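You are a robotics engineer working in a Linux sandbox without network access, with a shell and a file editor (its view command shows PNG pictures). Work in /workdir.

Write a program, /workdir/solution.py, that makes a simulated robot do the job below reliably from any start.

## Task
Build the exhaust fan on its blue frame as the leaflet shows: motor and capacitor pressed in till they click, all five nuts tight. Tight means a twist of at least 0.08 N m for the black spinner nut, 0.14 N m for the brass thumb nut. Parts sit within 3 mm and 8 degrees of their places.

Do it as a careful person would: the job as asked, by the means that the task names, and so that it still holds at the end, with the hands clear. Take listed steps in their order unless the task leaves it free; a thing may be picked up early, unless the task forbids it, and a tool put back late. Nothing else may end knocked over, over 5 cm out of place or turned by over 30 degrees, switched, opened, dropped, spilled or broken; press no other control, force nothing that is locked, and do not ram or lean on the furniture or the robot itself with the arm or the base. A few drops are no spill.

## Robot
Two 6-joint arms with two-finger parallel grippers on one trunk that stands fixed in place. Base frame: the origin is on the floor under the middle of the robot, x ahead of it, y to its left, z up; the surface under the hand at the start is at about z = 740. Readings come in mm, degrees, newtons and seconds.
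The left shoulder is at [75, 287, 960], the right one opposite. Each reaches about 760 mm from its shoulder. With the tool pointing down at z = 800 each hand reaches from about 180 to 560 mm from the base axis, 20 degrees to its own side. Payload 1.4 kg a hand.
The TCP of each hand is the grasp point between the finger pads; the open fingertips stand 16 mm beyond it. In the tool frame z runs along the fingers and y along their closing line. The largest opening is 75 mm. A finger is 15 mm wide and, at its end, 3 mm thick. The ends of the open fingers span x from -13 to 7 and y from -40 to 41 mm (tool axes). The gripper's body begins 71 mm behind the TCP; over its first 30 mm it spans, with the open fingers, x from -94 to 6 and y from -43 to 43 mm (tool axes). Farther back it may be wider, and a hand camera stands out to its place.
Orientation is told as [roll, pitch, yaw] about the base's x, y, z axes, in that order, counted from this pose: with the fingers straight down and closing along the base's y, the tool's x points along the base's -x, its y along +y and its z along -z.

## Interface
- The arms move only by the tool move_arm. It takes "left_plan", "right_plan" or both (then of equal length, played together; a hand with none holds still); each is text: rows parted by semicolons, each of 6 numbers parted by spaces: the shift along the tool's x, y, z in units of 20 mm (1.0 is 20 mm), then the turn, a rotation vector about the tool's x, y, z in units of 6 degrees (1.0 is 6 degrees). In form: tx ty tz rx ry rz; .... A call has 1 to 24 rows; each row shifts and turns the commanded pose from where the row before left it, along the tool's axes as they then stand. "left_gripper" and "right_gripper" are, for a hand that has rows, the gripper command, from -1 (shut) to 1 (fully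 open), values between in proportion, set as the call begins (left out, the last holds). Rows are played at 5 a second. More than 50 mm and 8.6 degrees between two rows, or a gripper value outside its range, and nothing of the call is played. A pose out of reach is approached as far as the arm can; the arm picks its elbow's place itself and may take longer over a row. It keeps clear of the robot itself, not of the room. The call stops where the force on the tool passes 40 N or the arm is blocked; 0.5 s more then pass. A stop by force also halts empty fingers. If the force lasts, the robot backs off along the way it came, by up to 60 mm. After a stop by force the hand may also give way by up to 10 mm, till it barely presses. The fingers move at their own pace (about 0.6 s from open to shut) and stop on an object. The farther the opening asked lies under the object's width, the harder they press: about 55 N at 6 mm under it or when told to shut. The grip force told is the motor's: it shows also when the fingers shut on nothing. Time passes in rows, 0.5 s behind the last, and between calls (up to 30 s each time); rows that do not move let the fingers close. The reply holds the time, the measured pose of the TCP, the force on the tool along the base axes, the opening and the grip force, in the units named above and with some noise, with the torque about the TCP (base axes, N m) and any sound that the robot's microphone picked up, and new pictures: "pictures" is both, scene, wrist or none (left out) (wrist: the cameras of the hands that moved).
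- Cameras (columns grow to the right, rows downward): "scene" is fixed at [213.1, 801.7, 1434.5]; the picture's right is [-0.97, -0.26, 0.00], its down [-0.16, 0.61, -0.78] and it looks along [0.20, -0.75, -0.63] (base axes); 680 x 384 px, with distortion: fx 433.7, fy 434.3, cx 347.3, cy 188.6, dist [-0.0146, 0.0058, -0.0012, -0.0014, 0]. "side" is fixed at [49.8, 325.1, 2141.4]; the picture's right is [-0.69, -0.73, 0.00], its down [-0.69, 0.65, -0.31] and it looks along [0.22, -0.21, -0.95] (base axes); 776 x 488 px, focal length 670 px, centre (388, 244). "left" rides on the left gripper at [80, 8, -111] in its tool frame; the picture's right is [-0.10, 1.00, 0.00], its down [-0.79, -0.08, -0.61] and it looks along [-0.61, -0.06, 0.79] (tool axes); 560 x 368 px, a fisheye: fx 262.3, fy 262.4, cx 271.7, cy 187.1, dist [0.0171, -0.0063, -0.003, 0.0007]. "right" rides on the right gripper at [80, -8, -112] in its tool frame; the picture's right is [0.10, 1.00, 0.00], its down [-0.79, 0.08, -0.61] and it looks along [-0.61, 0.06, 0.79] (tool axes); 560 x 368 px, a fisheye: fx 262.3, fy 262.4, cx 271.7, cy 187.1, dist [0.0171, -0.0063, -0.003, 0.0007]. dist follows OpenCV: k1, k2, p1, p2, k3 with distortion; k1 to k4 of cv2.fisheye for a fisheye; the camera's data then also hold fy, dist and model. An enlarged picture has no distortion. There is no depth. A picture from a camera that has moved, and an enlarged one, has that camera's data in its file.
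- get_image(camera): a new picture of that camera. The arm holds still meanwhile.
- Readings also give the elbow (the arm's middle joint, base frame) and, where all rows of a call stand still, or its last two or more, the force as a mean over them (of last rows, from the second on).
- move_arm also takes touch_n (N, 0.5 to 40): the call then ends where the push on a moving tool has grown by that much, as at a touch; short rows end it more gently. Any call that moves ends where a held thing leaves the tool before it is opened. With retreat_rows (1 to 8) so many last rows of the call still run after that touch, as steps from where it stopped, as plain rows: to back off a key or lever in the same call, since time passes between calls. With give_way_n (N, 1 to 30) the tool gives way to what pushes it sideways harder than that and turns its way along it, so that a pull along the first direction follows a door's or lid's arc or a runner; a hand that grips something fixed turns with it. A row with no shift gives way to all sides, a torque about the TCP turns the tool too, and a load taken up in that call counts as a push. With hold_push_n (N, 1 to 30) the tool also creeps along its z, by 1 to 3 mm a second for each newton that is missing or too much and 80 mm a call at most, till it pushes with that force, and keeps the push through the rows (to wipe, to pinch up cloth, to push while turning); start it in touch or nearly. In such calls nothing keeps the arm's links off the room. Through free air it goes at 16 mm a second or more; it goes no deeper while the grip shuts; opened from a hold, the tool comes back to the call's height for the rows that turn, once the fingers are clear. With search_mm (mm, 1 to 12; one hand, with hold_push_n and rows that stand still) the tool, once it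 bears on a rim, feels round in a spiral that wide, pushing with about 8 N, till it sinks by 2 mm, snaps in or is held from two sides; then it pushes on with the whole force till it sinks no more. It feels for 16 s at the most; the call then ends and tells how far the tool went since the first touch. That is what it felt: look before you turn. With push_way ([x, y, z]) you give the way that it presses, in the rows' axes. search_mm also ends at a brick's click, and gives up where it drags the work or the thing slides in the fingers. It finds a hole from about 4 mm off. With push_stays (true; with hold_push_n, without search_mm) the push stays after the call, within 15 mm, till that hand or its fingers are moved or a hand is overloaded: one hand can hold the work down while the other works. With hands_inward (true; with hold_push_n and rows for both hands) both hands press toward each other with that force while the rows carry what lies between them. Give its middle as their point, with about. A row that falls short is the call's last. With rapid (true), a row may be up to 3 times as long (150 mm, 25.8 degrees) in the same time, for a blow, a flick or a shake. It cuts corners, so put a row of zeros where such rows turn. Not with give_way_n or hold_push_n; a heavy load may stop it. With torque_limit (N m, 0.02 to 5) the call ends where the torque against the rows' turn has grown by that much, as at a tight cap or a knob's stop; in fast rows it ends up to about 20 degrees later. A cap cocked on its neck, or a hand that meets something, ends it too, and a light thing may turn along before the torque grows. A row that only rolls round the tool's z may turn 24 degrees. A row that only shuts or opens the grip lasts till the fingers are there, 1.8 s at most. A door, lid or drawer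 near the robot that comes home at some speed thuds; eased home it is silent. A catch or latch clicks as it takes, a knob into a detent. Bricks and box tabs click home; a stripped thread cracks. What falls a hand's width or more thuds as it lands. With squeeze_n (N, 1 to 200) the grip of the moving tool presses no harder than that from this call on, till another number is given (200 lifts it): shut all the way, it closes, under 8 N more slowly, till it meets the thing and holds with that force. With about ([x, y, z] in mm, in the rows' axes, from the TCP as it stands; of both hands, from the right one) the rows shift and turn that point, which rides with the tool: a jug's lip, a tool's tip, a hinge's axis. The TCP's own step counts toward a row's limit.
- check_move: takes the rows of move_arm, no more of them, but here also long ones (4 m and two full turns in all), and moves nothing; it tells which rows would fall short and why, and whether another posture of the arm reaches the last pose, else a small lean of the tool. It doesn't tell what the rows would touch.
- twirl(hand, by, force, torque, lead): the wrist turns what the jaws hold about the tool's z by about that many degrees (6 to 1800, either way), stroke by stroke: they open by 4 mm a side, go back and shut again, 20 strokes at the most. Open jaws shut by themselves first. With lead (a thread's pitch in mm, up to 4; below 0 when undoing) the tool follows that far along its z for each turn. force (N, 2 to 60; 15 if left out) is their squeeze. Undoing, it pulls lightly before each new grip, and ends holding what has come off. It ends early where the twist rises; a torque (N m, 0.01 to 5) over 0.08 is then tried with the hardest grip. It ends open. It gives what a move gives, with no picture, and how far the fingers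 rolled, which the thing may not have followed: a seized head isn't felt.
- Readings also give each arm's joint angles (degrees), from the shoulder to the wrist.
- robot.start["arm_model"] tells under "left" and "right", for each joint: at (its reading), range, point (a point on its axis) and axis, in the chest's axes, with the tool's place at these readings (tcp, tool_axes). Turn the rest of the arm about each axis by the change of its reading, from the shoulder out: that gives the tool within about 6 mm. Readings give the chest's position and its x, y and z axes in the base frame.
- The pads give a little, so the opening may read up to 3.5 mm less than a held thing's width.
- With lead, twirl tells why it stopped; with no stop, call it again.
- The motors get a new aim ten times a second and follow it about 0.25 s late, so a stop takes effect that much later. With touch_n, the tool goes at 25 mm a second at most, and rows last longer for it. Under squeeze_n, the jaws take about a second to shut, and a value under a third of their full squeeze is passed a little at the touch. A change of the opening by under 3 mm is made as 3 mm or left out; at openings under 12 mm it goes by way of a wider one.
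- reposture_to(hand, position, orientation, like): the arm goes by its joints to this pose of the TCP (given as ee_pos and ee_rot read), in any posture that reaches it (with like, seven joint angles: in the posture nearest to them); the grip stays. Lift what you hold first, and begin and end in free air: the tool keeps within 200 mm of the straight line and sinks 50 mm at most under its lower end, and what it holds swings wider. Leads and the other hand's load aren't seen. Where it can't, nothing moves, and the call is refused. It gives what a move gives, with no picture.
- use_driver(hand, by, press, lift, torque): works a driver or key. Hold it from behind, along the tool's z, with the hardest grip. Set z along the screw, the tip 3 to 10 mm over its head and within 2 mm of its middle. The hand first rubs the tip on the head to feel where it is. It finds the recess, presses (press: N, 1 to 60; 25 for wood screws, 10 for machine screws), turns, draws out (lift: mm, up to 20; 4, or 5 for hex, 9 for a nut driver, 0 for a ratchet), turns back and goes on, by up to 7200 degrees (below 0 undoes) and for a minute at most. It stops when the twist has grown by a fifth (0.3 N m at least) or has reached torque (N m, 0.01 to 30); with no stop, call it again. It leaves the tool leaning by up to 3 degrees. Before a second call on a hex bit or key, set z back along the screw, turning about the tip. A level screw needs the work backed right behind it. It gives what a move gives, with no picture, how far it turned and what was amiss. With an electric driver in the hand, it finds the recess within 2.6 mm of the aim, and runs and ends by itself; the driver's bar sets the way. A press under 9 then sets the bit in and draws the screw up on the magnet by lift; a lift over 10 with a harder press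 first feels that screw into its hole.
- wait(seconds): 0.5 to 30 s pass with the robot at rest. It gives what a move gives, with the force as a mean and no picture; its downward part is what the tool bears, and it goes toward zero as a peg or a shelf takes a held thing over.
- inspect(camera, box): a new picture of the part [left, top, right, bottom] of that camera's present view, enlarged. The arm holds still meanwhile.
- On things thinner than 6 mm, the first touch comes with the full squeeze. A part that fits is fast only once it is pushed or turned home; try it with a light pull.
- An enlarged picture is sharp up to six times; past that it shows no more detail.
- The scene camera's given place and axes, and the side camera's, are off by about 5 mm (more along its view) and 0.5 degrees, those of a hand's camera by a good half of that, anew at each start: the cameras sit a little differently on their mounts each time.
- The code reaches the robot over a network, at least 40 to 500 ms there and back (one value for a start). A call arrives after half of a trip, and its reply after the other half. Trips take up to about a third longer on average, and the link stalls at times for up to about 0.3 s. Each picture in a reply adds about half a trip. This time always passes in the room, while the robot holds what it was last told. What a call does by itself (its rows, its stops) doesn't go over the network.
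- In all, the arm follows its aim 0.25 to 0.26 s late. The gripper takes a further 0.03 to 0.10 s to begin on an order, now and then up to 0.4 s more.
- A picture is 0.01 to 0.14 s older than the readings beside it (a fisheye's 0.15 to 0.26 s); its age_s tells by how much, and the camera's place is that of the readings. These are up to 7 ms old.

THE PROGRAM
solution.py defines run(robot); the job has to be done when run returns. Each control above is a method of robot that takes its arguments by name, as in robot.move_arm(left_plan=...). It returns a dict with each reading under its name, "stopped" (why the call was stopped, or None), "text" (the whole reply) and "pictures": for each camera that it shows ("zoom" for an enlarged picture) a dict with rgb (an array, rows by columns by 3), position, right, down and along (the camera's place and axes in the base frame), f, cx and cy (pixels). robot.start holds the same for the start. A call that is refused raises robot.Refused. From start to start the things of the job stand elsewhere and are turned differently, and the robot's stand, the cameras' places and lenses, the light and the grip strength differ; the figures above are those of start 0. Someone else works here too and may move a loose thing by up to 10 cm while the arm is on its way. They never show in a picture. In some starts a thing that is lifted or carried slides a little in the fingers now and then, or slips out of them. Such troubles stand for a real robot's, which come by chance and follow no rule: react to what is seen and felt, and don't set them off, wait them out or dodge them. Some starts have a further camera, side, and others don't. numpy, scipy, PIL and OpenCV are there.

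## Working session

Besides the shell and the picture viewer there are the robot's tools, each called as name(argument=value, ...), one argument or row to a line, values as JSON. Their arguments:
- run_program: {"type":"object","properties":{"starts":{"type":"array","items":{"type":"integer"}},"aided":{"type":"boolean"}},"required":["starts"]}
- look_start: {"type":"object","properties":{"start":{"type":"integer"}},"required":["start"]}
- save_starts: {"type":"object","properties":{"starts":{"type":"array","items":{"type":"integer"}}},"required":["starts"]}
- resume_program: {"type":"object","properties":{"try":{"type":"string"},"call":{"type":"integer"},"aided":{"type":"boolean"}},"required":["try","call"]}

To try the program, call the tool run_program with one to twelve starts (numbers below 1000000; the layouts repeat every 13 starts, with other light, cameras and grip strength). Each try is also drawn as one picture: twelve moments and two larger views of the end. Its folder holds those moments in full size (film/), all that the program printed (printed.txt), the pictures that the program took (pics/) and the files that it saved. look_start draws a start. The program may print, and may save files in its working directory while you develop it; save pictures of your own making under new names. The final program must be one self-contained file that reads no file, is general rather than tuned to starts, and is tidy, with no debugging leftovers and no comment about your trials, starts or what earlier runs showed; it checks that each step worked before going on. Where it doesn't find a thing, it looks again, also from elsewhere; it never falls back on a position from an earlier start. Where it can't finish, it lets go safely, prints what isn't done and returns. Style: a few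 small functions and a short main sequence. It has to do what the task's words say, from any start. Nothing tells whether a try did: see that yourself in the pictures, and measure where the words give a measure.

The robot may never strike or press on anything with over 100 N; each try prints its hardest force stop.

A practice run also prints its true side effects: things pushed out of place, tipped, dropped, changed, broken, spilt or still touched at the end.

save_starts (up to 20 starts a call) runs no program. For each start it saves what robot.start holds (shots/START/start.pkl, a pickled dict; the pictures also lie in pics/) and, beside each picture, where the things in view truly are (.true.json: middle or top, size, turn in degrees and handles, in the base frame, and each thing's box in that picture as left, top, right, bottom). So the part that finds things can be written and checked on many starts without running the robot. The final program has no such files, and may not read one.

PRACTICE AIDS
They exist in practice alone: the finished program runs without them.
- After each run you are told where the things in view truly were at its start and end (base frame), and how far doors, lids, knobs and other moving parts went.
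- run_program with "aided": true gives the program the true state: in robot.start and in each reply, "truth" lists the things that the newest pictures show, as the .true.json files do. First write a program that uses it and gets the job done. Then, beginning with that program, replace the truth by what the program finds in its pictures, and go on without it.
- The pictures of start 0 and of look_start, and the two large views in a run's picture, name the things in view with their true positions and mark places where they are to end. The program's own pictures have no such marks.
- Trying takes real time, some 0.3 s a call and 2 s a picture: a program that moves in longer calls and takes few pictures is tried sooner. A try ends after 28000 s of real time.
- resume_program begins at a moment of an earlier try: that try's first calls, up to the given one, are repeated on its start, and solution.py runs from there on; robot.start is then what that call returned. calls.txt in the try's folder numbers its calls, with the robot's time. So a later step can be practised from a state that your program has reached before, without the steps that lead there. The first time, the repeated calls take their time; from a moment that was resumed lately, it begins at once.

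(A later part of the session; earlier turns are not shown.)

```bash
cd /workdir && cat src/10_geometry.py src/20_solids.py src/30_parts.py
```

```text
"""Builds the exhaust fan on its blue frame. Lengths are in mm, angles in degrees, poses are 4 x 4."""
import itertools
from contextlib import suppress
from copy import copy
from dataclasses import dataclass, replace
from functools import cache, cached_property, partial

import cv2
import numpy as np
from scipy.ndimage import binary_fill_holes
from scipy.optimize import least_squares
from scipy.spatial import ConvexHull

# ---------------------------------------------------------------- poses and arm kinematics

TABLE = 740.0
UP = np.array([0.0, 0.0, 1.0])
FINGERS_DOWN = np.diag([-1.0, 1.0, -1.0])
SHOULDER = {"left": np.array([60.0, 300.0, 960.0]), "right": np.array([60.0, -300.0, 960.0])}
UPPER_ARM, FOREARM, WRIST_LINK, WRIST_TO_TCP = 264.0, (245.0, 0.0, 60.0), 74.03, (44.0, 0.0, 166.3)
JOINT_LOW = np.array([-140, -85, 30, -85, -85, -115])
JOINT_HIGH = np.array([140, 115, 172, 85, 85, 115])


class Trouble(Exception):
    """A step did not work out."""


class OutOfReach(Trouble):
    """The arm did not follow its rows."""


def norm(v, axis=None):
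    return np.linalg.norm(v, axis=axis)


def unit(v):
    return np.asarray(v, float) / (norm(v) + 1e-12)


def wrap(angle, period=360):
    return (angle + period / 2) % period - period / 2


def turn(x=0.0, y=0.0, z=0.0):
    """The rotation matrix of a rotation vector."""
    return cv2.Rodrigues(np.radians([float(x), float(y), float(z)]))[0]


def turn_of(rotation):
    return np.degrees(cv2.Rodrigues(np.ascontiguousarray(rotation[:3, :3]))[0].ravel())


def angle_between(a, b):
    return np.degrees(np.arccos(np.clip(unit(a) @ unit(b), -1, 1)))


def bearing(v):
    return np.degrees(np.arctan2(v[1], v[0]))


def pose(position=(0, 0, 0), rotation=np.eye(3)):
    result = np.eye(4)
    result[:3, :3], result[:3, 3] = rotation, position
    return result


def inverse(p):
    return pose(-p[:3, :3].T @ p[:3, 3], p[:3, :3].T)


def spun(angle):
    return pose(rotation=turn(z=angle))


def on_table(p):
    """The pose laid flat on the table."""
    return pose((*p[:2, 3], TABLE), turn(z=bearing(p[:, 0])))


def carry(p, points):
    return np.asarray(points, float) @ p[:3, :3].T + p[:3, 3]


def moved(p, change):
    """The pose shifted by change[:3] and turned about its origin by change[3:], if given, in the outer axes."""
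    return pose(p[:3, 3] + change[:3], turn(*change[3:]) @ p[:3, :3])


def raised(p, height):
    return moved(p, height * UP)


def change_to(goal, start):
    return np.r_[goal[:3, 3] - start[:3, 3], turn_of(goal[:3, :3] @ start[:3, :3].T)]


def tool_axes(yaw, lean=0.0):
    """Fingers down, leaning toward the bearing yaw; the hand's camera is on the opposite side."""
    return turn(z=yaw) @ turn(y=-lean) @ FINGERS_DOWN


def forward(side, joints):
    a, b, c, d, e, f = joints
    swing = turn(z=a)
    wrist_axes = turn(y=b + c + d - 180)
    wrist = [20, 0, 0] + turn(y=b)[:, 2] * UPPER_ARM + turn(y=b + c - 90) @ FOREARM - wrist_axes[:, 2] * WRIST_LINK
    axes = swing @ wrist_axes @ turn(x=e) @ FINGERS_DOWN @ turn(z=f)
    return pose(SHOULDER[side] + swing @ wrist + axes @ WRIST_TO_TCP, axes)


def joints_for(side, tool):
    """The joint angles for a tool pose, or for a stack of them; beyond the arm's reach the elbow comes out straight."""
    x, y, z = (tool[..., :3, 3] - tool[..., :3, :3] @ WRIST_TO_TCP - SHOULDER[side]).T
    a = np.arctan2(y, x)
    ahead, left, up = (tool[..., row, :3].T for row in range(3))
    ahead, left = np.cos(a) * ahead + np.sin(a) * left, np.cos(a) * left - np.sin(a) * ahead
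    e, pitch = np.arcsin(np.clip(left[2], -1, 1)), np.arctan2(-ahead[2], -up[2])
    f = np.arctan2((ahead[0] * np.sin(pitch) + up[0] * np.cos(pitch)) * np.sin(e) + left[0] * np.cos(e),
                   up[0] * np.sin(pitch) - ahead[0] * np.cos(pitch))
    out, z = np.hypot(x, y) + WRIST_LINK * np.sin(pitch) - 20, z + WRIST_LINK * np.cos(pitch)
    forearm = norm(FOREARM)
    bend = np.arccos(np.clip((out ** 2 + z ** 2 - UPPER_ARM ** 2 - forearm ** 2) / (2 * UPPER_ARM * forearm), -1, 1))
    b = np.arctan2(out, z) - np.arctan2(forearm * np.sin(bend), UPPER_ARM + forearm * np.cos(bend))
    c = bend + np.arctan2(FOREARM[2], FOREARM[0])
    return np.degrees([a, b, c, pitch + np.pi - b - c, e, f]).T


# ---------------------------------------------------------------- solids and their edges
# An edge sample is a row of six numbers: a point and the edge's direction there.

def line(a, b, step=2.0):
    a, b = np.array(a, float), np.array(b, float)
    count = int(max(2, norm(b - a) // step))
    return np.c_[a + np.outer((np.arange(count) + 0.5) / count, b - a), np.tile(unit(b - a), (count, 1))]


def lines(corners, step=2.0):
    return np.vstack([line(a, b, step) for a, b in zip(corners, corners[1:])])


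def ring(radius, z, at=(0, 0), span=(0, 360)):
    count = int((12 + 6 * radius ** 0.6) * (span[1] - span[0]) / 360)
    a = np.radians(span[0] + (span[1] - span[0]) * (np.arange(count) + 0.5) / count)
    return np.c_[at[0] + radius * np.cos(a), at[1] + radius * np.sin(a), a * 0 + z, -np.sin(a), np.cos(a), a * 0]


def carry_edges(p, edges):
    return np.c_[carry(p, edges[:, :3]), edges[:, 3:] @ p[:3, :3].T]


def quartered(edges):
    return np.vstack([carry_edges(spun(90 * k), edges) for k in range(4)])


def faces_of(corners):
    return np.unique(ConvexHull(corners).equations.round(6), axis=0)


class Lathe:
    """A convex outline of (radius, height) corners, spun about an upright axis."""

    def __init__(self, corners, at=(0, 0), rings=None, limbs=None, span=(0, 360)):
        corners = np.array(corners, float)
        self.at = np.array(at, float)
        solid = corners[:, 0].min() == 0
        self.faces = faces_of(np.vstack([corners, corners * [-1, 1]]) if solid else corners)
        self.radius = corners[:, 0].max()
        heights = corners[corners[:, 0] == self.radius, 1]
        self.limbs = [(heights.min(), heights.max())] if limbs is None else limbs
        rings = corners[corners[:, 0] > 0] if rings is None else rings
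        self.rings = [ring(r, z, at, span) for r, z in rings]
        outline = lines(np.c_[corners, corners[:, 0] * 0][list(range(len(corners))) + [0]], 5)
        self.points = np.vstack([ring(r, z, at)[::2 if r > 8 else 5, :3] for r, z in np.r_[outline[:, :2], corners]])

    def distance(self, points):
        flat = np.c_[np.hypot(*(points[:, :2] - self.at).T), points[:, 2]]
        return (flat @ self.faces[:, :2].T + self.faces[:, 2]).max(1)

    def edges(self, eye):
        away = eye[:2] - self.at
        half = np.arccos(min(1, self.radius / (norm(away) + 1e-9)))
        angles = np.arctan2(away[1], away[0]) + np.array([-half, half])
        sides = self.at + self.radius * np.c_[np.cos(angles), np.sin(angles)]
        return self.rings + [line([*p, low], [*p, high], 1.5 + (high - low) / 25)
                             for p in sides for low, high in self.limbs if high - low > 2]


class Block:
    """The convex hull of some corners, less some upright round holes (x, y, radius)."""

    def __init__(self, corners, holes=()):
        self.corners, self.holes = np.array(corners, float), holes
        self.faces = faces_of(self.corners)
        axes = [np.linspace(a, b, int((b - a) / 7) + 2) for a, b in zip(self.corners.min(0), self.corners.max(0))]
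        grid = np.array(list(itertools.product(*axes)))
        self.points = np.vstack([self.corners, grid[abs(self.distance(grid) + 1.9) < 2]])

    def distance(self, points):
        outer = (points @ self.faces[:, :3].T + self.faces[:, 3]).max(1)
        return np.max([outer] + [radius - norm(points[:, :2] - (x, y), 1) for x, y, radius in self.holes], 0)

    def edges(self, eye):
        return []


def bulk(corners, at=(0, 0)):
    """A round solid that takes up room but shows no edges."""
    return Lathe(corners, at, rings=[], limbs=[])


def box(xs, ys, zs, holes=()):
    return Block(list(itertools.product(xs, ys, zs)), holes)


class Shape:
    """Some solids, and further edges (marks) that show on them."""

    def __init__(self, *solids, marks=()):
        self.solids, self.marks = solids, list(marks)
        self.points = np.vstack([solid.points for solid in solids])
        self.middle = (self.points.min(0) + self.points.max(0)) / 2
        self.reach = norm(self.points - self.middle, 1).max()

    def distance(self, points):
        return np.min([solid.distance(points) for solid in self.solids], 0)

    def skin(self, step):
        """Points all over its surface, about a step apart."""
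        axes = [np.linspace(a, b, int((b - a) / step) + 2) for a, b in zip(self.points.min(0), self.points.max(0))]
        grid = np.stack(np.meshgrid(*axes), -1).reshape(-1, 3)
        depth = self.distance(grid)
        return grid[(depth < 0.3 * step) & (depth > -0.9 * step)]

    @cached_property
    def fine_points(self):
        return self.skin(1.8)

    def edges(self, eye):
        return np.vstack(self.marks + [edge for solid in self.solids for edge in solid.edges(eye)])

    def hides(self, points, eye, margin):
        """Which of the points it hides from the eye, if grown by the margin."""
        rays = eye - points
        rays /= norm(rays, 1)[:, None]
        closest = ((self.middle - points) * rays).sum(1)
        near = norm(points + rays * closest[:, None] - self.middle, 1) < self.reach + margin
        along = np.maximum(closest - self.reach, 0.5)
        end = np.minimum(closest + self.reach, norm(eye - points, 1))
        hidden = np.zeros(len(points), bool)
        open_rays = np.flatnonzero(near & (along < end))
        while len(open_rays):
            gap = self.distance(points[open_rays] + rays[open_rays] * along[open_rays, None]) - margin
            hidden[open_rays] = gap < 0
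            along[open_rays] += np.maximum(gap, 0.7)
            open_rays = open_rays[(gap >= 0) & (along[open_rays] < end[open_rays])]
        return hidden


# ---------------------------------------------------------------- the hand and the fan's parts

FINGER_TIP = [(x, y, z) for x, z, thick in ((6.9, 16.3, 2.8), (-5.6, 16.3, 2.8), (-14, 5.7, 4.5), (6.9, -12.5, 7.6),
                                            (-31, -12.5, 7.6)) for y in (0, thick)]
FINGER_ROOT = [(x, y, z) for x, z, thick in ((6.9, -12.5, 7.6), (-31, -12.5, 7.6), (6.9, -66, 29), (-94, -66, 29))
               for y in (0.5, thick)]
FINGER_EDGES = np.vstack([
    lines([(-5.6, 0.17, 15), (-14, -0.14, 3.25), (-32, 1.04, -14.2)]), line((6, 0.9, 16.3), (6, 2.1, 16.3), 0.15),
    lines([(6.9, 3.25, 12.3), (6.9, 5.2, 1), (6.9, 7.59, -12.5), (6.9, 10.72, -20.2), (6.9, 18.1, -38)])])
FINGERS = {side: Shape(*(Block(np.array(piece) * [1, side, 1]) for piece in (FINGER_TIP, FINGER_ROOT)))
           for side in (1, -1)}
PALM = Shape(box((-94, 9), (-50, 50), (-101, -66)), box((-82, -6), (-38, 38), (-270, -101)))
CAMERA = Shape(Block(carry(pose((80, 0, -111), turn(y=-37.5)), box((-20, 20), (-30, 30), (-30, 2)).corners)),
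               box((-10, 70), (-16, 16), (-150, -120)))


def hand_shapes(tool, opening):
    return [(PALM, tool)] + [(finger, tool @ pose((0, side * opening / 2, 0))) for side, finger in FINGERS.items()]


def hand_corners(tool, opening):
    shapes = hand_shapes(tool, opening) + [(CAMERA, tool)]
    return np.vstack([carry(place, solid.corners) for shape, place in shapes for solid in shape.solids])


def finger_outline(opening):
    """The fingers' outline as the hand's camera sees it."""
    edges = FINGER_EDGES + [0, opening / 2, 0, 0, 0, 0]
    return Shape(box((-1, 1), (-1, 1), (0, 2)), marks=[edges, edges * [1, -1, 1, 1, -1, 1]])


@dataclass(eq=False)
class Kind:
    """A kind of part. Its origin is in the middle of its foot, and its z axis points up when it is in place."""
    name: str
    shape: Shape
    colour: str
    paint: np.ndarray  # points that have this colour
    patch: tuple  # the least and the greatest size of its colour's patch in a picture
    width: float = 0  # between the fingers
    pinches: tuple = ()  # the height of the grip, and how far the fingertips reach past it; the best first
    count: int = 1
    symmetry: int = 0  # the turn after which it looks the same; 0 if it is round
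    tilts: tuple = (0,)  # the angles of its axis from upright at which it can rest
    reversible: bool = False
    room: float = 5.5  # beside each finger on the way in
    pinch_aside: float = 0


@dataclass(eq=False)
class Part:
    kind: Kind
    place: np.ndarray
    held: np.ndarray = None  # its pose in the tool's axes while a hand has it
    seat: np.ndarray = None  # its pose in the frame's axes once it is built in
    step: object = None  # the step of the leaflet that built it in
    rise: float = 0  # how far above its seat it still is
    clicked: bool = False
    fast: bool = False  # pressed home or screwed tight, if it needs to be
    done: bool = False  # fast, and seen in its place
    label: float = 0  # the evidence that its pose has the right end up

    @property
    def shape(self):
        return self.kind.shape

    @property
    def points(self):
        return carry(self.place, self.shape.points)

    @property
    def middle(self):
        return carry(self.place, self.shape.middle)

    @property
    def tilt(self):
        return angle_between(self.place[:3, 2], UP)


def dots(*rings):
    return np.vstack([ring(radius, z)[:, :3] for radius, z in rings])


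def border(z):
    return quartered(line([77, -72, z], [77, 72, z], 6))[:, :3]


STUDS = [(x, y) for x in (-66.0, 66.0) for y in (-66.0, 66.0)]
STUD_TOP, SHAFT_TOP, SMALL_CUP = 100.1, 97.0, (52.9, 0.0)
SQUARE = quartered(line([80, -70, 0], [80, 70, 0], 5))


def frame_shape():
    spokes = [carry_edges(spun(90 * k), line([34, side * half, 5], [55, side * half, 5], 4))
              for k, half in enumerate((12.5, 7.05, 7.05, 7.05)) for side in (1, -1)]
    cups = [Lathe([(inner, 0), (outer, 0), (outer, top), (inner, top)], at, [(outer, top), (inner, top)], [], span)
            for inner, outer, top, at, span in ((25.4, 29.6, 20.45, (0, 0), (-70, 250)),
                                                (10.35, 12.87, 18.5, SMALL_CUP, (0, 360)))]
    studs = [Lathe([(0, 5), (2.9, 5), (2.9, STUD_TOP - 0.6), (2.4, STUD_TOP), (0, STUD_TOP)], stud,
                   [(2.4, STUD_TOP)], [(6, 20), (88, 99)]) for stud in STUDS]
    return Shape(box((-80, 80), (-80, 80), (0, 5), [(0, 0, 65.8)]), box((-66, 66), (-7.05, 7.05), (0, 5)),
                 box((-7.05, 7.05), (-66, 66), (0, 5)), box((0, 66), (-12.5, 12.5), (0, 5)), *cups, *studs,
                 marks=[SQUARE + [0, 0, 5, 0, 0, 0], quartered(ring(65.8, 5, span=(18, 72)))] + spokes)


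MOTOR_BODY = Shape(Lathe([(0, 0), (23.1, 0), (25, 1.9), (25, 34.1), (23.1, 36), (0, 36)]),
                   Lathe([(0, 36), (7.7, 36), (7.7, 39), (0, 39)], rings=[(7.7, 39)], limbs=[]),
                   Lathe([(0, 39), (3.92, 39), (3.92, 80.7), (0, 80.7)], rings=[(3.92, 80.7)]),
                   Lathe([(0, 80), (2.75, 80), (2.75, 91.4), (2.3, 92), (0, 92)], rings=[(2.3, 92)], limbs=[(83, 91)]))


def motor_marks():
    """The edges of the motor's key, its two screws and its label."""
    key = [(-5.8, -24.35), (-5.8, -34.8), (5.8, -34.8), (5.8, -24.35)]
    label = [turn(z=angle)[:2, 0] * 25.1 for angle in (-71.5, 45.5)]
    return ([lines([(x, y, z) for x, y in key], 1.2) for z in (2.4, 22)] + [line((*p, 2.4), (*p, 22), 1.6) for p in key]
            + [ring(4, 36.7, at) for at in ((-11.8, -12.1), (11.8, 12.1))]
            + [ring(25.1, z, span=(-71.5, 45.5)) for z in (17.9, 31.9)] + [line((*p, 17.9), (*p, 31.9)) for p in label])


def guard_shape():
    arm = [carry_edges(spun(45), line([70, y, 2], [83, y, 2], 3)) for y in (-5.4, 5.4)]
    lug = np.vstack([ring(3.5, 2.2, (66, 66)), ring(9.7, 2.2, (66, 66), (-80, 170))] + arm)
    lugs = [Block(carry(spun(45 + 90 * k), box((60, 102), (-5, 5), (0, 1.9)).corners)) for k in range(4)]
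    return Shape(Lathe([(0, 25), (20.65, 25), (20.65, 37), (19.5, 39), (0, 39)], rings=[(19.05, 39), (4.65, 39)]),
                 bulk([(0, 0), (66, 0), (52, 15), (21, 25), (0, 25)]), *lugs, marks=[ring(67.2, 2.2), quartered(lug)])


def duct_shape():
    return Shape(box((-80, 80), (-80, 80), (30, 33), [(0, 0, 61)] + [(*stud, 3.8) for stud in STUDS]),
                 Lathe([(61, 0), (63.5, 0), (63.5, 33), (61, 33)], rings=[(61, 0), (61, 33)], limbs=[]),
                 marks=[SQUARE + [0, 0, 33, 0, 0, 0], quartered(ring(3.8, 33, (66, 66)))])


FRAME = Kind("frame", frame_shape(), "blue", border(5), (60, 200), 59.2, ((16, 8), (17, 6), (18, 5)),
             symmetry=360, room=4)
ROTOR = Kind("rotor", Shape(Lathe([(4.44, 0), (17.9, 0), (17.9, 18), (4.44, 18)], rings=[(17.9, 18)], limbs=[]),
                            Lathe([(4.44, 18), (11.85, 18), (11.85, 30), (4.44, 30)]),
                            bulk([(17, 0), (55, 0), (55, 17.5), (17, 17.5)])),
             "red", dots((8, 30), (15, 18)), (45, 140), 23.7, ((25.5, 5), (27, 4), (28, 3.5)), tilts=(0, 180))
GUARD = Kind("guard", guard_shape(), "blue", dots((8, 39), (13, 39)), (18, 55), 43, ((33, 6), (35, 5), (36, 4)),
             symmetry=90)
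DUCT = Kind("duct", duct_shape(), "white", border(33), (130, 270), 19, ((31.5, 5),),
            symmetry=90, room=4.5, pinch_aside=70.5)
MOTOR = Kind("motor", Shape(*MOTOR_BODY.solids, box((-5.8, 5.8), (-34.8, -24), (2.4, 22)), marks=motor_marks()),
             "grey", dots((25, 6), (25, 14), (12, 36)), (45, 125), 7.9, ((52, 9), (60, 9)), symmetry=360, tilts=(0, 90), room=8)
SPACER = Kind("spacer", Shape(Lathe([(3.43, 1.2), (4.63, 0), (6.98, 0), (6.98, 75.7), (6.76, 76), (4.63, 76), (3.43, 74.8)],
                                    rings=[(6.98, 0), (4.63, 0), (3.43, 1.2), (6.85, 76), (4.63, 76), (3.43, 74.8)])),
              "grey", dots((5.7, 76), (5.7, 0)), (7, 95), 14, ((64, 10), (66, 4)), count=4, tilts=(0, 90), reversible=True)
CAPACITOR = Kind("capacitor", Shape(Lathe([(0, 0), (8.45, 0), (9.93, 1.3), (9.93, 38.6), (8.5, 40), (0, 40)], limbs=[(2, 17)]),
                                    Lathe([(0, 17.85), (10.2, 17.85), (10.2, 33.85), (0, 33.85)])),
                 "grey", dots((10, 6), (10, 13), (5, 40), (5, 0)), (19, 75), 20.3, ((30, 7), (30, 4)), tilts=(0, 90, 180))
SPINNER = Kind("spinner nut", Shape(Lathe([(0, 2), (12.9, 2), (12.9, 14.1), (10.85, 18), (0, 18)]),
                                    bulk([(0, 0), (8, 0), (8, 2), (0, 2)]), marks=[ring(3, 0), ring(3.4, 0)]),
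               "black", dots((13, 9), (7, 18), (9, 2)), (19, 48), 25.8, ((9.5, 6.5), (11, 4.5)), tilts=(0, 90, 180))
NUT = Kind("thumb nut", Shape(Lathe([(3.42, 6), (11.35, 6), (11.35, 15), (3.42, 15)], rings=[(11.35, 6), (11.3, 15), (3.42, 15)]),
                              Lathe([(3.42, 0), (5.9, 0), (5.9, 6), (3.42, 6)], rings=[(5.9, 0), (3.42, 0)])),
           "yellow", dots((7.5, 15), (8.5, 6), (11.4, 10.5)), (10, 60), 22.5, ((10.5, 7.5), (10.5, 5), (11.5, 4)),
           count=4, tilts=(0, 50, 90, 180))
COLLAR = Kind("collar", Shape(Lathe([(4.38, 0.6), (5, 0), (8.88, 0), (8.88, 12), (5, 12), (4.38, 11.4)],
                                    rings=[(8.88, 0.4), (4.38, 0.6), (8.88, 11.8), (4.38, 11.4)])),
              "yellow", dots((7, 12), (7, 0), (8.9, 6)), (10, 60), 17.7, ((7.5, 5), (9, 4), (10, 3.5)),
              tilts=(0, 90), reversible=True)
PEGS = [bulk([(0, 8), (3, 8), (3, 24), (0, 24)], (45, y)) for y in (-75, -25, 25, 75)]
BOARD = Kind("board", Shape(box((-75, 75), (-100, 100), (0, 8)), *PEGS,
                            marks=[lines([(-75, -100, 8), (75, -100, 8), (75, 100, 8), (-75, 100, 8), (-75, -100, 8)], 5)]),
             "any", dots((40, 8)), (0, 0))
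SPINNER_ON_SHAFT = Lathe([(0, 88), (12.9, 88), (12.9, 100.1), (10.85, 104), (0, 104)])
FRAME_WITH_SPINNER = replace(FRAME, shape=Shape(*FRAME.shape.solids, SPINNER_ON_SHAFT, marks=FRAME.shape.marks))
FAN = replace(FRAME, shape=Shape(box((-86, 86), (-86, 86), (0, 104))))
LOOSE_KINDS = [ROTOR, GUARD, DUCT, MOTOR, SPACER, CAPACITOR, SPINNER, NUT, COLLAR]
```

```bash
cd /workdir && cat src/50_hand.py src/60_travel.py src/70_calibrate.py src/75_bench.py
```

```text
# ---------------------------------------------------------------- moving a hand

FULLY_OPEN = 74.9
GEAR_PLAY = np.array([0.15, 0, 0, 0.1, 0.1, 0.08])  # how far each link can trail its motor
FRICTION_TRAIL = np.array([0.06, 0.3, 0.2, 0.35, 0, 0.4])  # how far each sliding motor trails its aim
EAGERNESS = np.array([0.5, 0.5, 0.5, 0, 0, 0])  # by how many rows each joint follows sooner than the wrist


def row_text(before, after):
    step = inverse(before) @ after
    return " ".join("%.5f" % value for value in np.r_[step[:3, 3] / 20, turn_of(step) / 6])


def too_long(path, rapid):
    """Whether a step between these poses is more than a row can do."""
    changes = np.array(list(map(change_to, path, path[1:]))) / (3 if rapid else 1)
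    return norm(changes[:, :3], 1).max() > 49 or norm(changes[:, 3:], 1).max() > 8.4


def halved(start, path):
    return [joints for a, b in zip([start, *path], path) for joints in ((a + b) / 2, b)]


def nearest_on(path, reading):
    """Where along its path a stopped arm now aims."""
    between = [moved(a, change_to(b, a) * share) for a, b in zip(path, path[1:]) for share in np.linspace(0, 1, 25)]
    return min(between, key=lambda aim: norm(change_to(aim, reading)))


def in_step(start, path):
    """The path with the big joints held back, so that they keep time with the slower wrist."""
    if len(path) < 3:
        return path
    path = np.vstack([start, path, path[-1]])
    return path[1:] - EAGERNESS * np.diff(path, axis=0)


class Hand:
    """One arm. Its poses are true ones: the readings corrected by the errors found in calibration."""

    def __init__(self, robot, side):
        self.robot, self.side, self.reply = robot, side, robot.start
        self.errors = np.zeros(12)  # six joint offsets, a shift of the shoulder, a turn of the camera
        self.aim, self.angles = self.reading, joints_for(side, self.reading)
        self.mount = inverse(self.reading) @ camera_pose(robot.start["pictures"][side])
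        self.lens = robot.start["pictures"][side]
        self.gains = white_balance(self.lens["rgb"])
        self.load, self.plan, self.at_rest = None, None, True

    @property
    def reading(self):
        roll, pitch, yaw = self.reply[self.side + "_ee_rot"]
        return pose(self.reply[self.side + "_ee_pos"], turn(z=yaw) @ turn(y=pitch) @ turn(x=roll) @ FINGERS_DOWN)

    @property
    def opening(self):
        return self.reply[self.side + "_width"]

    @property
    def force(self):
        return np.array(self.reply[self.side + "_ft_force"])

    @property
    def twist(self):
        return self.reply[self.side + "_wrist_torque"][2]

    @property
    def strain(self):
        """How far the hand is from where it is aimed."""
        return change_to(self.aim, self.reading)

    @property
    def tool(self):
        return self.corrected(self.angles)

    @property
    def goal(self):
        return self.corrected(joints_for(self.side, self.aim))

    def corrected(self, angles):
        return pose(self.errors[6:9]) @ forward(self.side, angles + self.errors[:6])

    def joints(self, tool):
        return joints_for(self.side, pose(-self.errors[6:9]) @ tool) - self.errors[:6]

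    def slack(self, tool):
        """How many degrees the joint nearest to its limit has left at a pose."""
        joints = self.joints(tool)
        return np.minimum(joints - JOINT_LOW, JOINT_HIGH - joints).min(-1)

    def camera_at(self, tool):
        return tool @ pose(rotation=turn(*self.errors[9:])) @ self.mount

    def call(self, control, **arguments):
        try:
            self.reply, self.at_rest = getattr(self.robot, control)(**arguments), control == "wait"
        except self.robot.Refused as refusal:
            raise Trouble("the robot refused a call: %s" % refusal)
        if self.load and any(sound in str(self.reply.get("heard")) for sound in ("snap", "click")):
            self.load.clicked = True
        motors = joints_for(self.side, self.reading)
        self.angles = np.clip(self.angles, motors - GEAR_PLAY, motors + GEAR_PLAY)
        return self.reply

    def rest(self):
        if not self.at_rest:
            self.call("wait", seconds=0.5)

    def play(self, path, opening=None, **options):
        """Plays joint angles as rows. Gives the reason if the arm was stopped."""
        if opening is not None:
            options[self.side + "_gripper"] = float(np.clip(2 * opening / FULLY_OPEN - 1, -1, 1))
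        for first in range(0, len(path), 23):
            start = joints_for(self.side, self.aim)
            rows = in_step(start, np.clip(path[first:first + 23], JOINT_LOW, JOINT_HIGH))
            part = [self.aim] + [forward(self.side, joints) for joints in rows]
            if too_long(part, options.get("rapid")) and len(path) < 400:
                return self.play(halved(start, path[first:]), **options)
            options[self.side + "_plan"] = ";".join(map(row_text, part, part[1:]))
            stopped = self.call("move_arm", **options)["stopped"]
            self.aim = part[-1]
            if stopped:
                self.aim = self.reading if "measured" in stopped else nearest_on(part, self.reading)
                return stopped
            if "out of reach" in self.reply["text"] or norm(self.strain[:3]) > 40:
                self.aim = self.reading
                raise OutOfReach("the %s arm could not go where it was sent" % self.side)
        return None

    def straight(self, start, end, step):
        change = change_to(end, start)
        count = int(max(norm(change[:3]) / step, norm(change[3:]) / min(7.5, step))) + 1
        return [self.joints(moved(start, change * (k + 1) / count)) for k in range(count)]

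    def swung(self, start, end, step=40):
        first, last = self.joints(start), self.joints(end)
        for count in itertools.count(1 + int(abs(last - first).max() / 8)):
            path = np.linspace(first, last, count + 1)
            tools = [forward(self.side, joints) for joints in path]
            changes = np.array(list(map(change_to, tools, tools[1:])))
            if norm(changes[:, :3], 1).max() < step and norm(changes[:, 3:], 1).max() < 8:
                return list(path[1:])

    def shift(self, change, step=12, **options):
        return self.play(self.straight(self.goal, moved(self.goal, change), step), **options)

    def move(self, tool, step=12, **options):
        """Goes straight by what is missing to the pose."""
        return self.shift(change_to(tool, self.tool), step, **options)

    def stay(self, rows=1, **options):
        return self.play([self.joints(self.goal)] * rows, **options)

    def relax(self):
        if norm(self.strain[:3]) > 3 or norm(self.strain[3:]) > 1.5:
            self.shift(-self.strain - np.r_[2 * UP, 0, 0, 0])

    def nudge(self, change):
        self.shift(change)
        if norm(self.strain[:3]) > 30 or self.strain[2] < -18:
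            raise Trouble("something is in the way of the %s hand" % self.side)

    def settle(self, tool, within, tries=4):
        gain, before = 0.9, np.zeros(6)
        for _ in range(tries):
            change = change_to(tool, self.tool)
            if norm(change[:3]) < within and norm(change[3:]) < within + 0.3:
                break
            gain *= 0.6 if change[:3] @ before[:3] < 0 else 1
            self.nudge(change * [1, 1, 1, 0.6, 0.6, 0.6] * gain)
            before = change

    def sink_to(self, tool, within, way=UP, tries=6):
        """Comes down to the pose in ever shorter steps: joints that keep sliding one way stick less."""
        for _ in range(tries):
            change = change_to(tool, self.tool)
            height = -change[:3] @ way
            aside = change[:3] + height * way
            if norm(aside) < within and abs(height) < 1.5:
                break
            self.nudge(np.r_[0.6 * aside - 0.55 * height * way, 0.5 * change[3:]])

    def holds(self):
        return self.load is not None and -4.5 < self.opening - self.plan.width < 1.2

    def check_load(self):
        if not self.holds():
            raise Trouble("the %s has slipped out of the fingers" % self.load.kind.name)

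    def view_blockers(self):
        return hand_shapes(self.tool, self.opening) + ([(self.load.shape, self.tool @ self.load.held)] if self.load else [])

    def view(self, picture):
        balanced = np.clip(picture["rgb"] * self.gains, 0, 255).round().astype(np.uint8)
        return View(dict(picture, rgb=balanced), self.camera_at(self.tool), self.view_blockers())

    def zoom(self, points):
        """An enlarged picture that holds the points."""
        self.rest()
        lens = View(self.lens, self.camera_at(self.tool))
        pixels = lens.pixels(points)
        low, high = pixels.min(0), pixels.max(0)
        size = np.clip((high - low).max(), 80, lens.size[1])
        corner = np.clip((low + high - size) / 2, 0, lens.size - size)
        reply = self.robot.inspect(camera=self.side, box=[int(v) for v in np.r_[corner, corner + size]])
        return self.view(reply["pictures"]["zoom"])

    def wide_view(self):
        self.rest()
        return self.view(self.robot.get_image(camera=self.side)["pictures"][self.side])


# ---------------------------------------------------------------- getting about

CLEAR_HEIGHT = TABLE + 145


def within_reach(hand, tool):
    inward = unit((SHOULDER[hand.side] - tool[:3, 3]) * [1, 1, 0])
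    for _ in range(40):
        if hand.joints(tool)[2] > JOINT_LOW[2] + 3:
            break
        tool = moved(tool, 4 * inward)
    return tool


def hover(hand, tool):
    """The pose lifted till the hand and its load pass over everything."""
    points = hand_corners(tool, FULLY_OPEN)
    if hand.load:
        points = np.vstack([points, carry(tool @ hand.load.held, hand.load.shape.points)])
    return within_reach(hand, raised(tool, max(0, CLEAR_HEIGHT - points[:, 2].min())))


def route(hand, tool):
    """The joint angles of a way up, across above everything, and down to the pose."""
    start, end = hover(hand, hand.goal), hover(hand, tool)
    across = [hover(hand, hand.corrected(joints)) for joints in hand.swung(start, end, 34)]
    path = hand.straight(hand.goal, start, 25)
    for before, after in zip([start] + across, across):
        path += hand.swung(before, after, 48)
    if norm(change_to(tool, end)) > 1:
        path += path[-1:] + hand.straight(end, tool, 25)
    return path


def travel(hand, tool, **options):
    """Goes to the pose; where the arm can't go on, it first steps toward the middle of its reach."""
    if norm(hand.strain[:3]) > 28 or norm(hand.strain[3:]) > 8:
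        hand.aim = hand.reading
    for _ in range(4):
        try:
            stopped = hand.play(route(hand, tool), **options)
        except OutOfReach:
            outward = (hand.tool[:3, 3] - SHOULDER[hand.side]) * [1, 1, 0]
            hand.shift(30 * np.sign(340 - norm(outward)) * unit(outward) + 10 * UP)
            continue
        if stopped:
            raise Trouble("the %s arm was stopped on its way: %s" % (hand.side, stopped))
        return
    raise Trouble("the %s arm finds no way" % hand.side)


def park(hand):
    outward = 1 if hand.side == "left" else -1
    aside = pose(SHOULDER[hand.side] + [190, 130 * outward, 30], tool_axes(35 * outward))
    if norm(change_to(aside, hand.goal)) > 20:
        travel(hand, aside)


def look_pose(hand, point, distance, twist=0.0, slant=0.0):
    """A pose in free air from which the camera sees the point just beyond the fingertips, as steeply as it can."""
    toward = bearing(point - SHOULDER[hand.side])
    for further, lean, share in itertools.product((0, 50, 100, 200), np.arange(slant - 10, 56, 5), (1, 0.5, 0)):
        axes = tool_axes(toward, lean) @ turn(z=twist * share)
        target = hand.mount[:3, 3] * [1, 0, 1] + (distance + further) * turn(y=-17)[:, 2]
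        tool = pose(point - axes @ target, axes)
        if hand.slack(tool) > 6 and hand_corners(tool, FULLY_OPEN)[:, 2].min() > CLEAR_HEIGHT - 1:
            return tool
    raise Trouble("the %s camera has no view of %s" % (hand.side, point.round()))


def look(hand, point, distance, twist=0.0, slant=0.0):
    travel(hand, look_pose(hand, np.asarray(point, float), distance, twist, slant), opening=FULLY_OPEN)


# ---------------------------------------------------------------- calibration

CALIBRATION_LOOKS = [(300, 0, 0), (280, 55, 10), (380, 0, 25), (290, -55, 10), (270, 0, 35), (400, -25, 0)]
SEARCH_SPOTS = [(480, 80, TABLE), (420, -120, TABLE), (400, 250, TABLE)]
ERROR_SIZES = np.array([1, 1, 1.5, 5, 2, 3, 2, 2, 2, 0.4, 0.4, 0.4])


def find_mount(hand):
    """Finds where the camera sits on the hand, from the outline of the fingers."""
    tool = hand.tool
    view = hand.zoom(carry(tool, [(7, -hand.opening / 2 - 14, -20), (7, hand.opening / 2 + 14, -20), (0, 0, 30)]))
    view.camera, view.blockers = hand.mount, []
    outline = finger_outline(hand.opening)
    doubt = [6, 6, 6, 0.02, 0.02, 0.02]
    guesses = [pose(unit(hand.mount[:3, 3]) * depth) for depth in (-8, -4, 0, 4, 8)]
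    fingers, share = max((fit(outline, pose(), [view], doubt, 8, start) for start in slide(outline, guesses, view, 14, "any")),
                         key=lambda result: result[1])
    if share > 0.6:
        hand.mount = inverse(fingers) @ hand.mount
    return share > 0.6


def sight_frame(hand, near, yaws, reach):
    """The frame's pose in the camera's axes, found while the arm's errors are still unknown."""
    view = hand.zoom(near + [(x, y, 40) for x in (-85 - reach, 85 + reach) for y in (-85 - reach, 85 + reach)])
    starts = slide(FRAME.shape, [pose(near, turn(z=yaw)) for yaw in yaws], view, reach + 15)[:6]
    doubt = [40, 40, 40, 8, 8, 10]
    rough = max((fit(FRAME.shape, start, [view], doubt, 16) for start in starts), key=lambda result: result[1])[0]
    place, share = max((fit(FRAME.shape, rough @ spun(90 * k), [view], doubt, 8) for k in range(4)),
                       key=lambda result: result[1])
    return inverse(view.camera) @ place if share > 0.6 else None


def blue_spot(hand):
    """The middle of the largest blue patch on the table that the camera shows."""
    view = hand.wide_view()
    for pixels in blobs(view.colours["blue"]):
        points = ground_points(view, pixels, TABLE + 5)
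        middle = (np.percentile(points, 3, 0) + np.percentile(points, 97, 0)) / 2
        if 200 < middle[0] < 800 and abs(middle[1]) < 450 and 70 < np.ptp(points[:, :2], axis=0).min() < 320:
            return middle - 5 * UP
    return None


def solve_errors(hands, stations):
    """Finds the arms' errors that make the sightings of each station agree on one frame lying flat there.
    Gives the frame's last pose, and by how much the sightings of that miss it."""
    def places(station):
        return [hand.camera_at(hand.corrected(angles)) @ seen for hand, angles, seen in station]

    def misses(values):
        for k, hand in enumerate(hands):
            hand.errors = values[12 * k:12 * k + 12]
        flats = [pose((x, y, TABLE), turn(z=yaw)) for x, y, yaw in values[24:].reshape(-1, 3)]
        changes = [change_to(place, flat) for station, flat in zip(stations, flats) for place in places(station)]
        return flats[-1], np.array(changes) / [1, 1, 1, 0.25, 0.25, 0.25]

    firsts = [places(station)[0] for station in stations]
    start = np.concatenate([hand.errors for hand in hands] + [[*place[:2, 3], bearing(place[:, 0])] for place in firsts])
    best = least_squares(lambda v: np.r_[misses(v)[1].ravel(), v[:24] / np.tile(ERROR_SIZES, 2)], start,
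                         loss="soft_l1", f_scale=2).x
    frame, left_over = misses(best)
    return frame, norm(left_over[-len(stations[-1]):], 1).max()


def calibrate(bench):
    """Looks at the frame from several sides with each hand, to learn the errors of its joints and camera."""
    hands, frame, station = bench.hands, bench.frame.place, []
    for hand, other in (hands, hands[::-1]):
        park(other)
        mounted, own = False, 0
        for attempt in range(14):
            distance, twist, slant = CALIBRATION_LOOKS[attempt % len(CALIBRATION_LOOKS)]
            lost = frame is None or (attempt > 1 and not own)
            look(hand, SEARCH_SPOTS[attempt % 3] if lost else frame[:3, 3], distance + (0 if own else 70), twist, slant)
            mounted = mounted or find_mount(hand)
            seen = sight_frame(hand, frame[:3, 3], [bearing(frame[:, 0])], 15) if own else None
            if seen is None:
                spot = blue_spot(hand)
                seen = None if spot is None else sight_frame(hand, spot, range(0, 90, 6), 25)
            if seen is None or not mounted:
                continue
            station, own = station + [(hand, hand.angles, seen)], own + 1
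            frame, miss = solve_errors(hands, bench.stations + [station])
            if miss > 10:  # the frame has been moved: only the newest sighting still holds
                station, own = station[-1:], 1
                frame, _ = solve_errors(hands, bench.stations + [station])
            if own == len(CALIBRATION_LOOKS):
                break
        if own < 3:
            raise Trouble("the frame was not found")
    bench.stations.append(station)
    bench.put(bench.frame, frame)


# ---------------------------------------------------------------- what stands on the table

CELL, CORNER, CELLS = 2.0, np.array([0.0, -700.0]), (450, 700)
MARGINS = (1, 3, 5, 10)  # in cells


def cells_of(points):
    cells = np.clip(((points[..., :2] - CORNER) / CELL).round().astype(int), 0, np.array(CELLS) - 1)
    return cells[..., 0], cells[..., 1]


def depth_in(mask):
    return cv2.distanceTransform(mask.astype(np.uint8), cv2.DIST_L2, 5)


def disc(radius):
    return cv2.getStructuringElement(cv2.MORPH_ELLIPSE, (2 * int(radius) + 1,) * 2)


GROUND = np.stack([*(np.indices(CELLS) * CELL + CORNER[:, None, None]), np.full(CELLS, TABLE)], -1)
ROBOT_HEIGHTS = np.select([GROUND[..., 0] < 120, GROUND[..., 0] < 170], [1240, 852], TABLE)  # its posts and its deck


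class Bench:
    """The hands, the frame, the board and the parts, as last seen."""

    def __init__(self, hands):
        self.hands, self.frame, self.board, self.parts = hands, Part(FRAME, None), None, []
        self.stations = []  # the sightings from which the hands are calibrated
        self.site = None  # where the frame is to stand
        self.votes = np.zeros(CELLS, int)  # how much more often each cell was seen to be the table's top than not

    @property
    def bare(self):
        return self.votes > 0

    @property
    def inland(self):
        """A map of how far it is to the table's edge. Its edges are straight, so what juts out from them doesn't count."""
        return depth_in(cv2.morphologyEx(np.uint8(binary_fill_holes(self.bare)), cv2.MORPH_OPEN, np.ones((61, 101)))) * CELL

    @property
    def things(self):
        return [self.frame] + self.parts + ([self.board] if self.board else [])

    @property
    def built(self):
        return [part for part in self.parts if part.seat is not None]

    def loose(self, kind):
        return [part for part in self.parts if part.kind is kind and part.seat is None]

    def built_in(self, kind):
        return next((part for part in self.built if part.kind is kind), None)

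    def put(self, thing, place):
        thing.place = place
        for part in self.built if thing is self.frame else []:
            part.place = place @ part.seat

    def heights(self, *without):
        """A map of how high the things stand. Where the table ends at the back, the leaflet leans."""
        leaflet = np.minimum(1.5 * CELL * depth_in(~self.bare), 250) * (GROUND[..., 0] > 570)
        heights = (ROBOT_HEIGHTS + leaflet).astype(np.float32)
        for thing in self.things:
            if thing not in without and thing.held is None:
                points = carry(thing.place, thing.shape.fine_points).astype(np.float32)
                np.maximum.at(heights, cells_of(points), points[:, 2])
        return heights

    def reliefs(self, *without):
        """The map of heights, with the things grown by each of the margins."""
        heights = self.heights(*without)
        return [cv2.dilate(heights, disc(margin)) for margin in MARGINS]

    def floor(self, point):
        on_board = self.board and BOARD.shape.distance(carry(inverse(self.board.place), [[*point[:2], TABLE + 4]]))[0] < 0
        return TABLE + (8 if on_board else 0)

    def grounded(self, thing):
        """The thing's pose, put right in height so that it rests on what is under it."""
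        on_fan = thing.seat is not None
        return raised(thing.place, 0 if on_fan else self.floor(thing.middle) - thing.points[:, 2].min())

    def blockers(self, *without):
        return [(thing.shape, thing.place) for thing in self.things
                if thing not in without and thing.held is None and thing.kind is not BOARD]

    def room(self, *without):
        """A map of how far it is to the nearest thing, step or edge."""
        heights = self.heights(*without)
        for shape, place in self.blockers(*without):
            cv2.fillConvexPoly(heights, cv2.convexHull(np.int32(np.c_[cells_of(carry(place, shape.points))[::-1]])), 0)
        return depth_in((self.inland > 15) & (heights == TABLE)) * CELL
```

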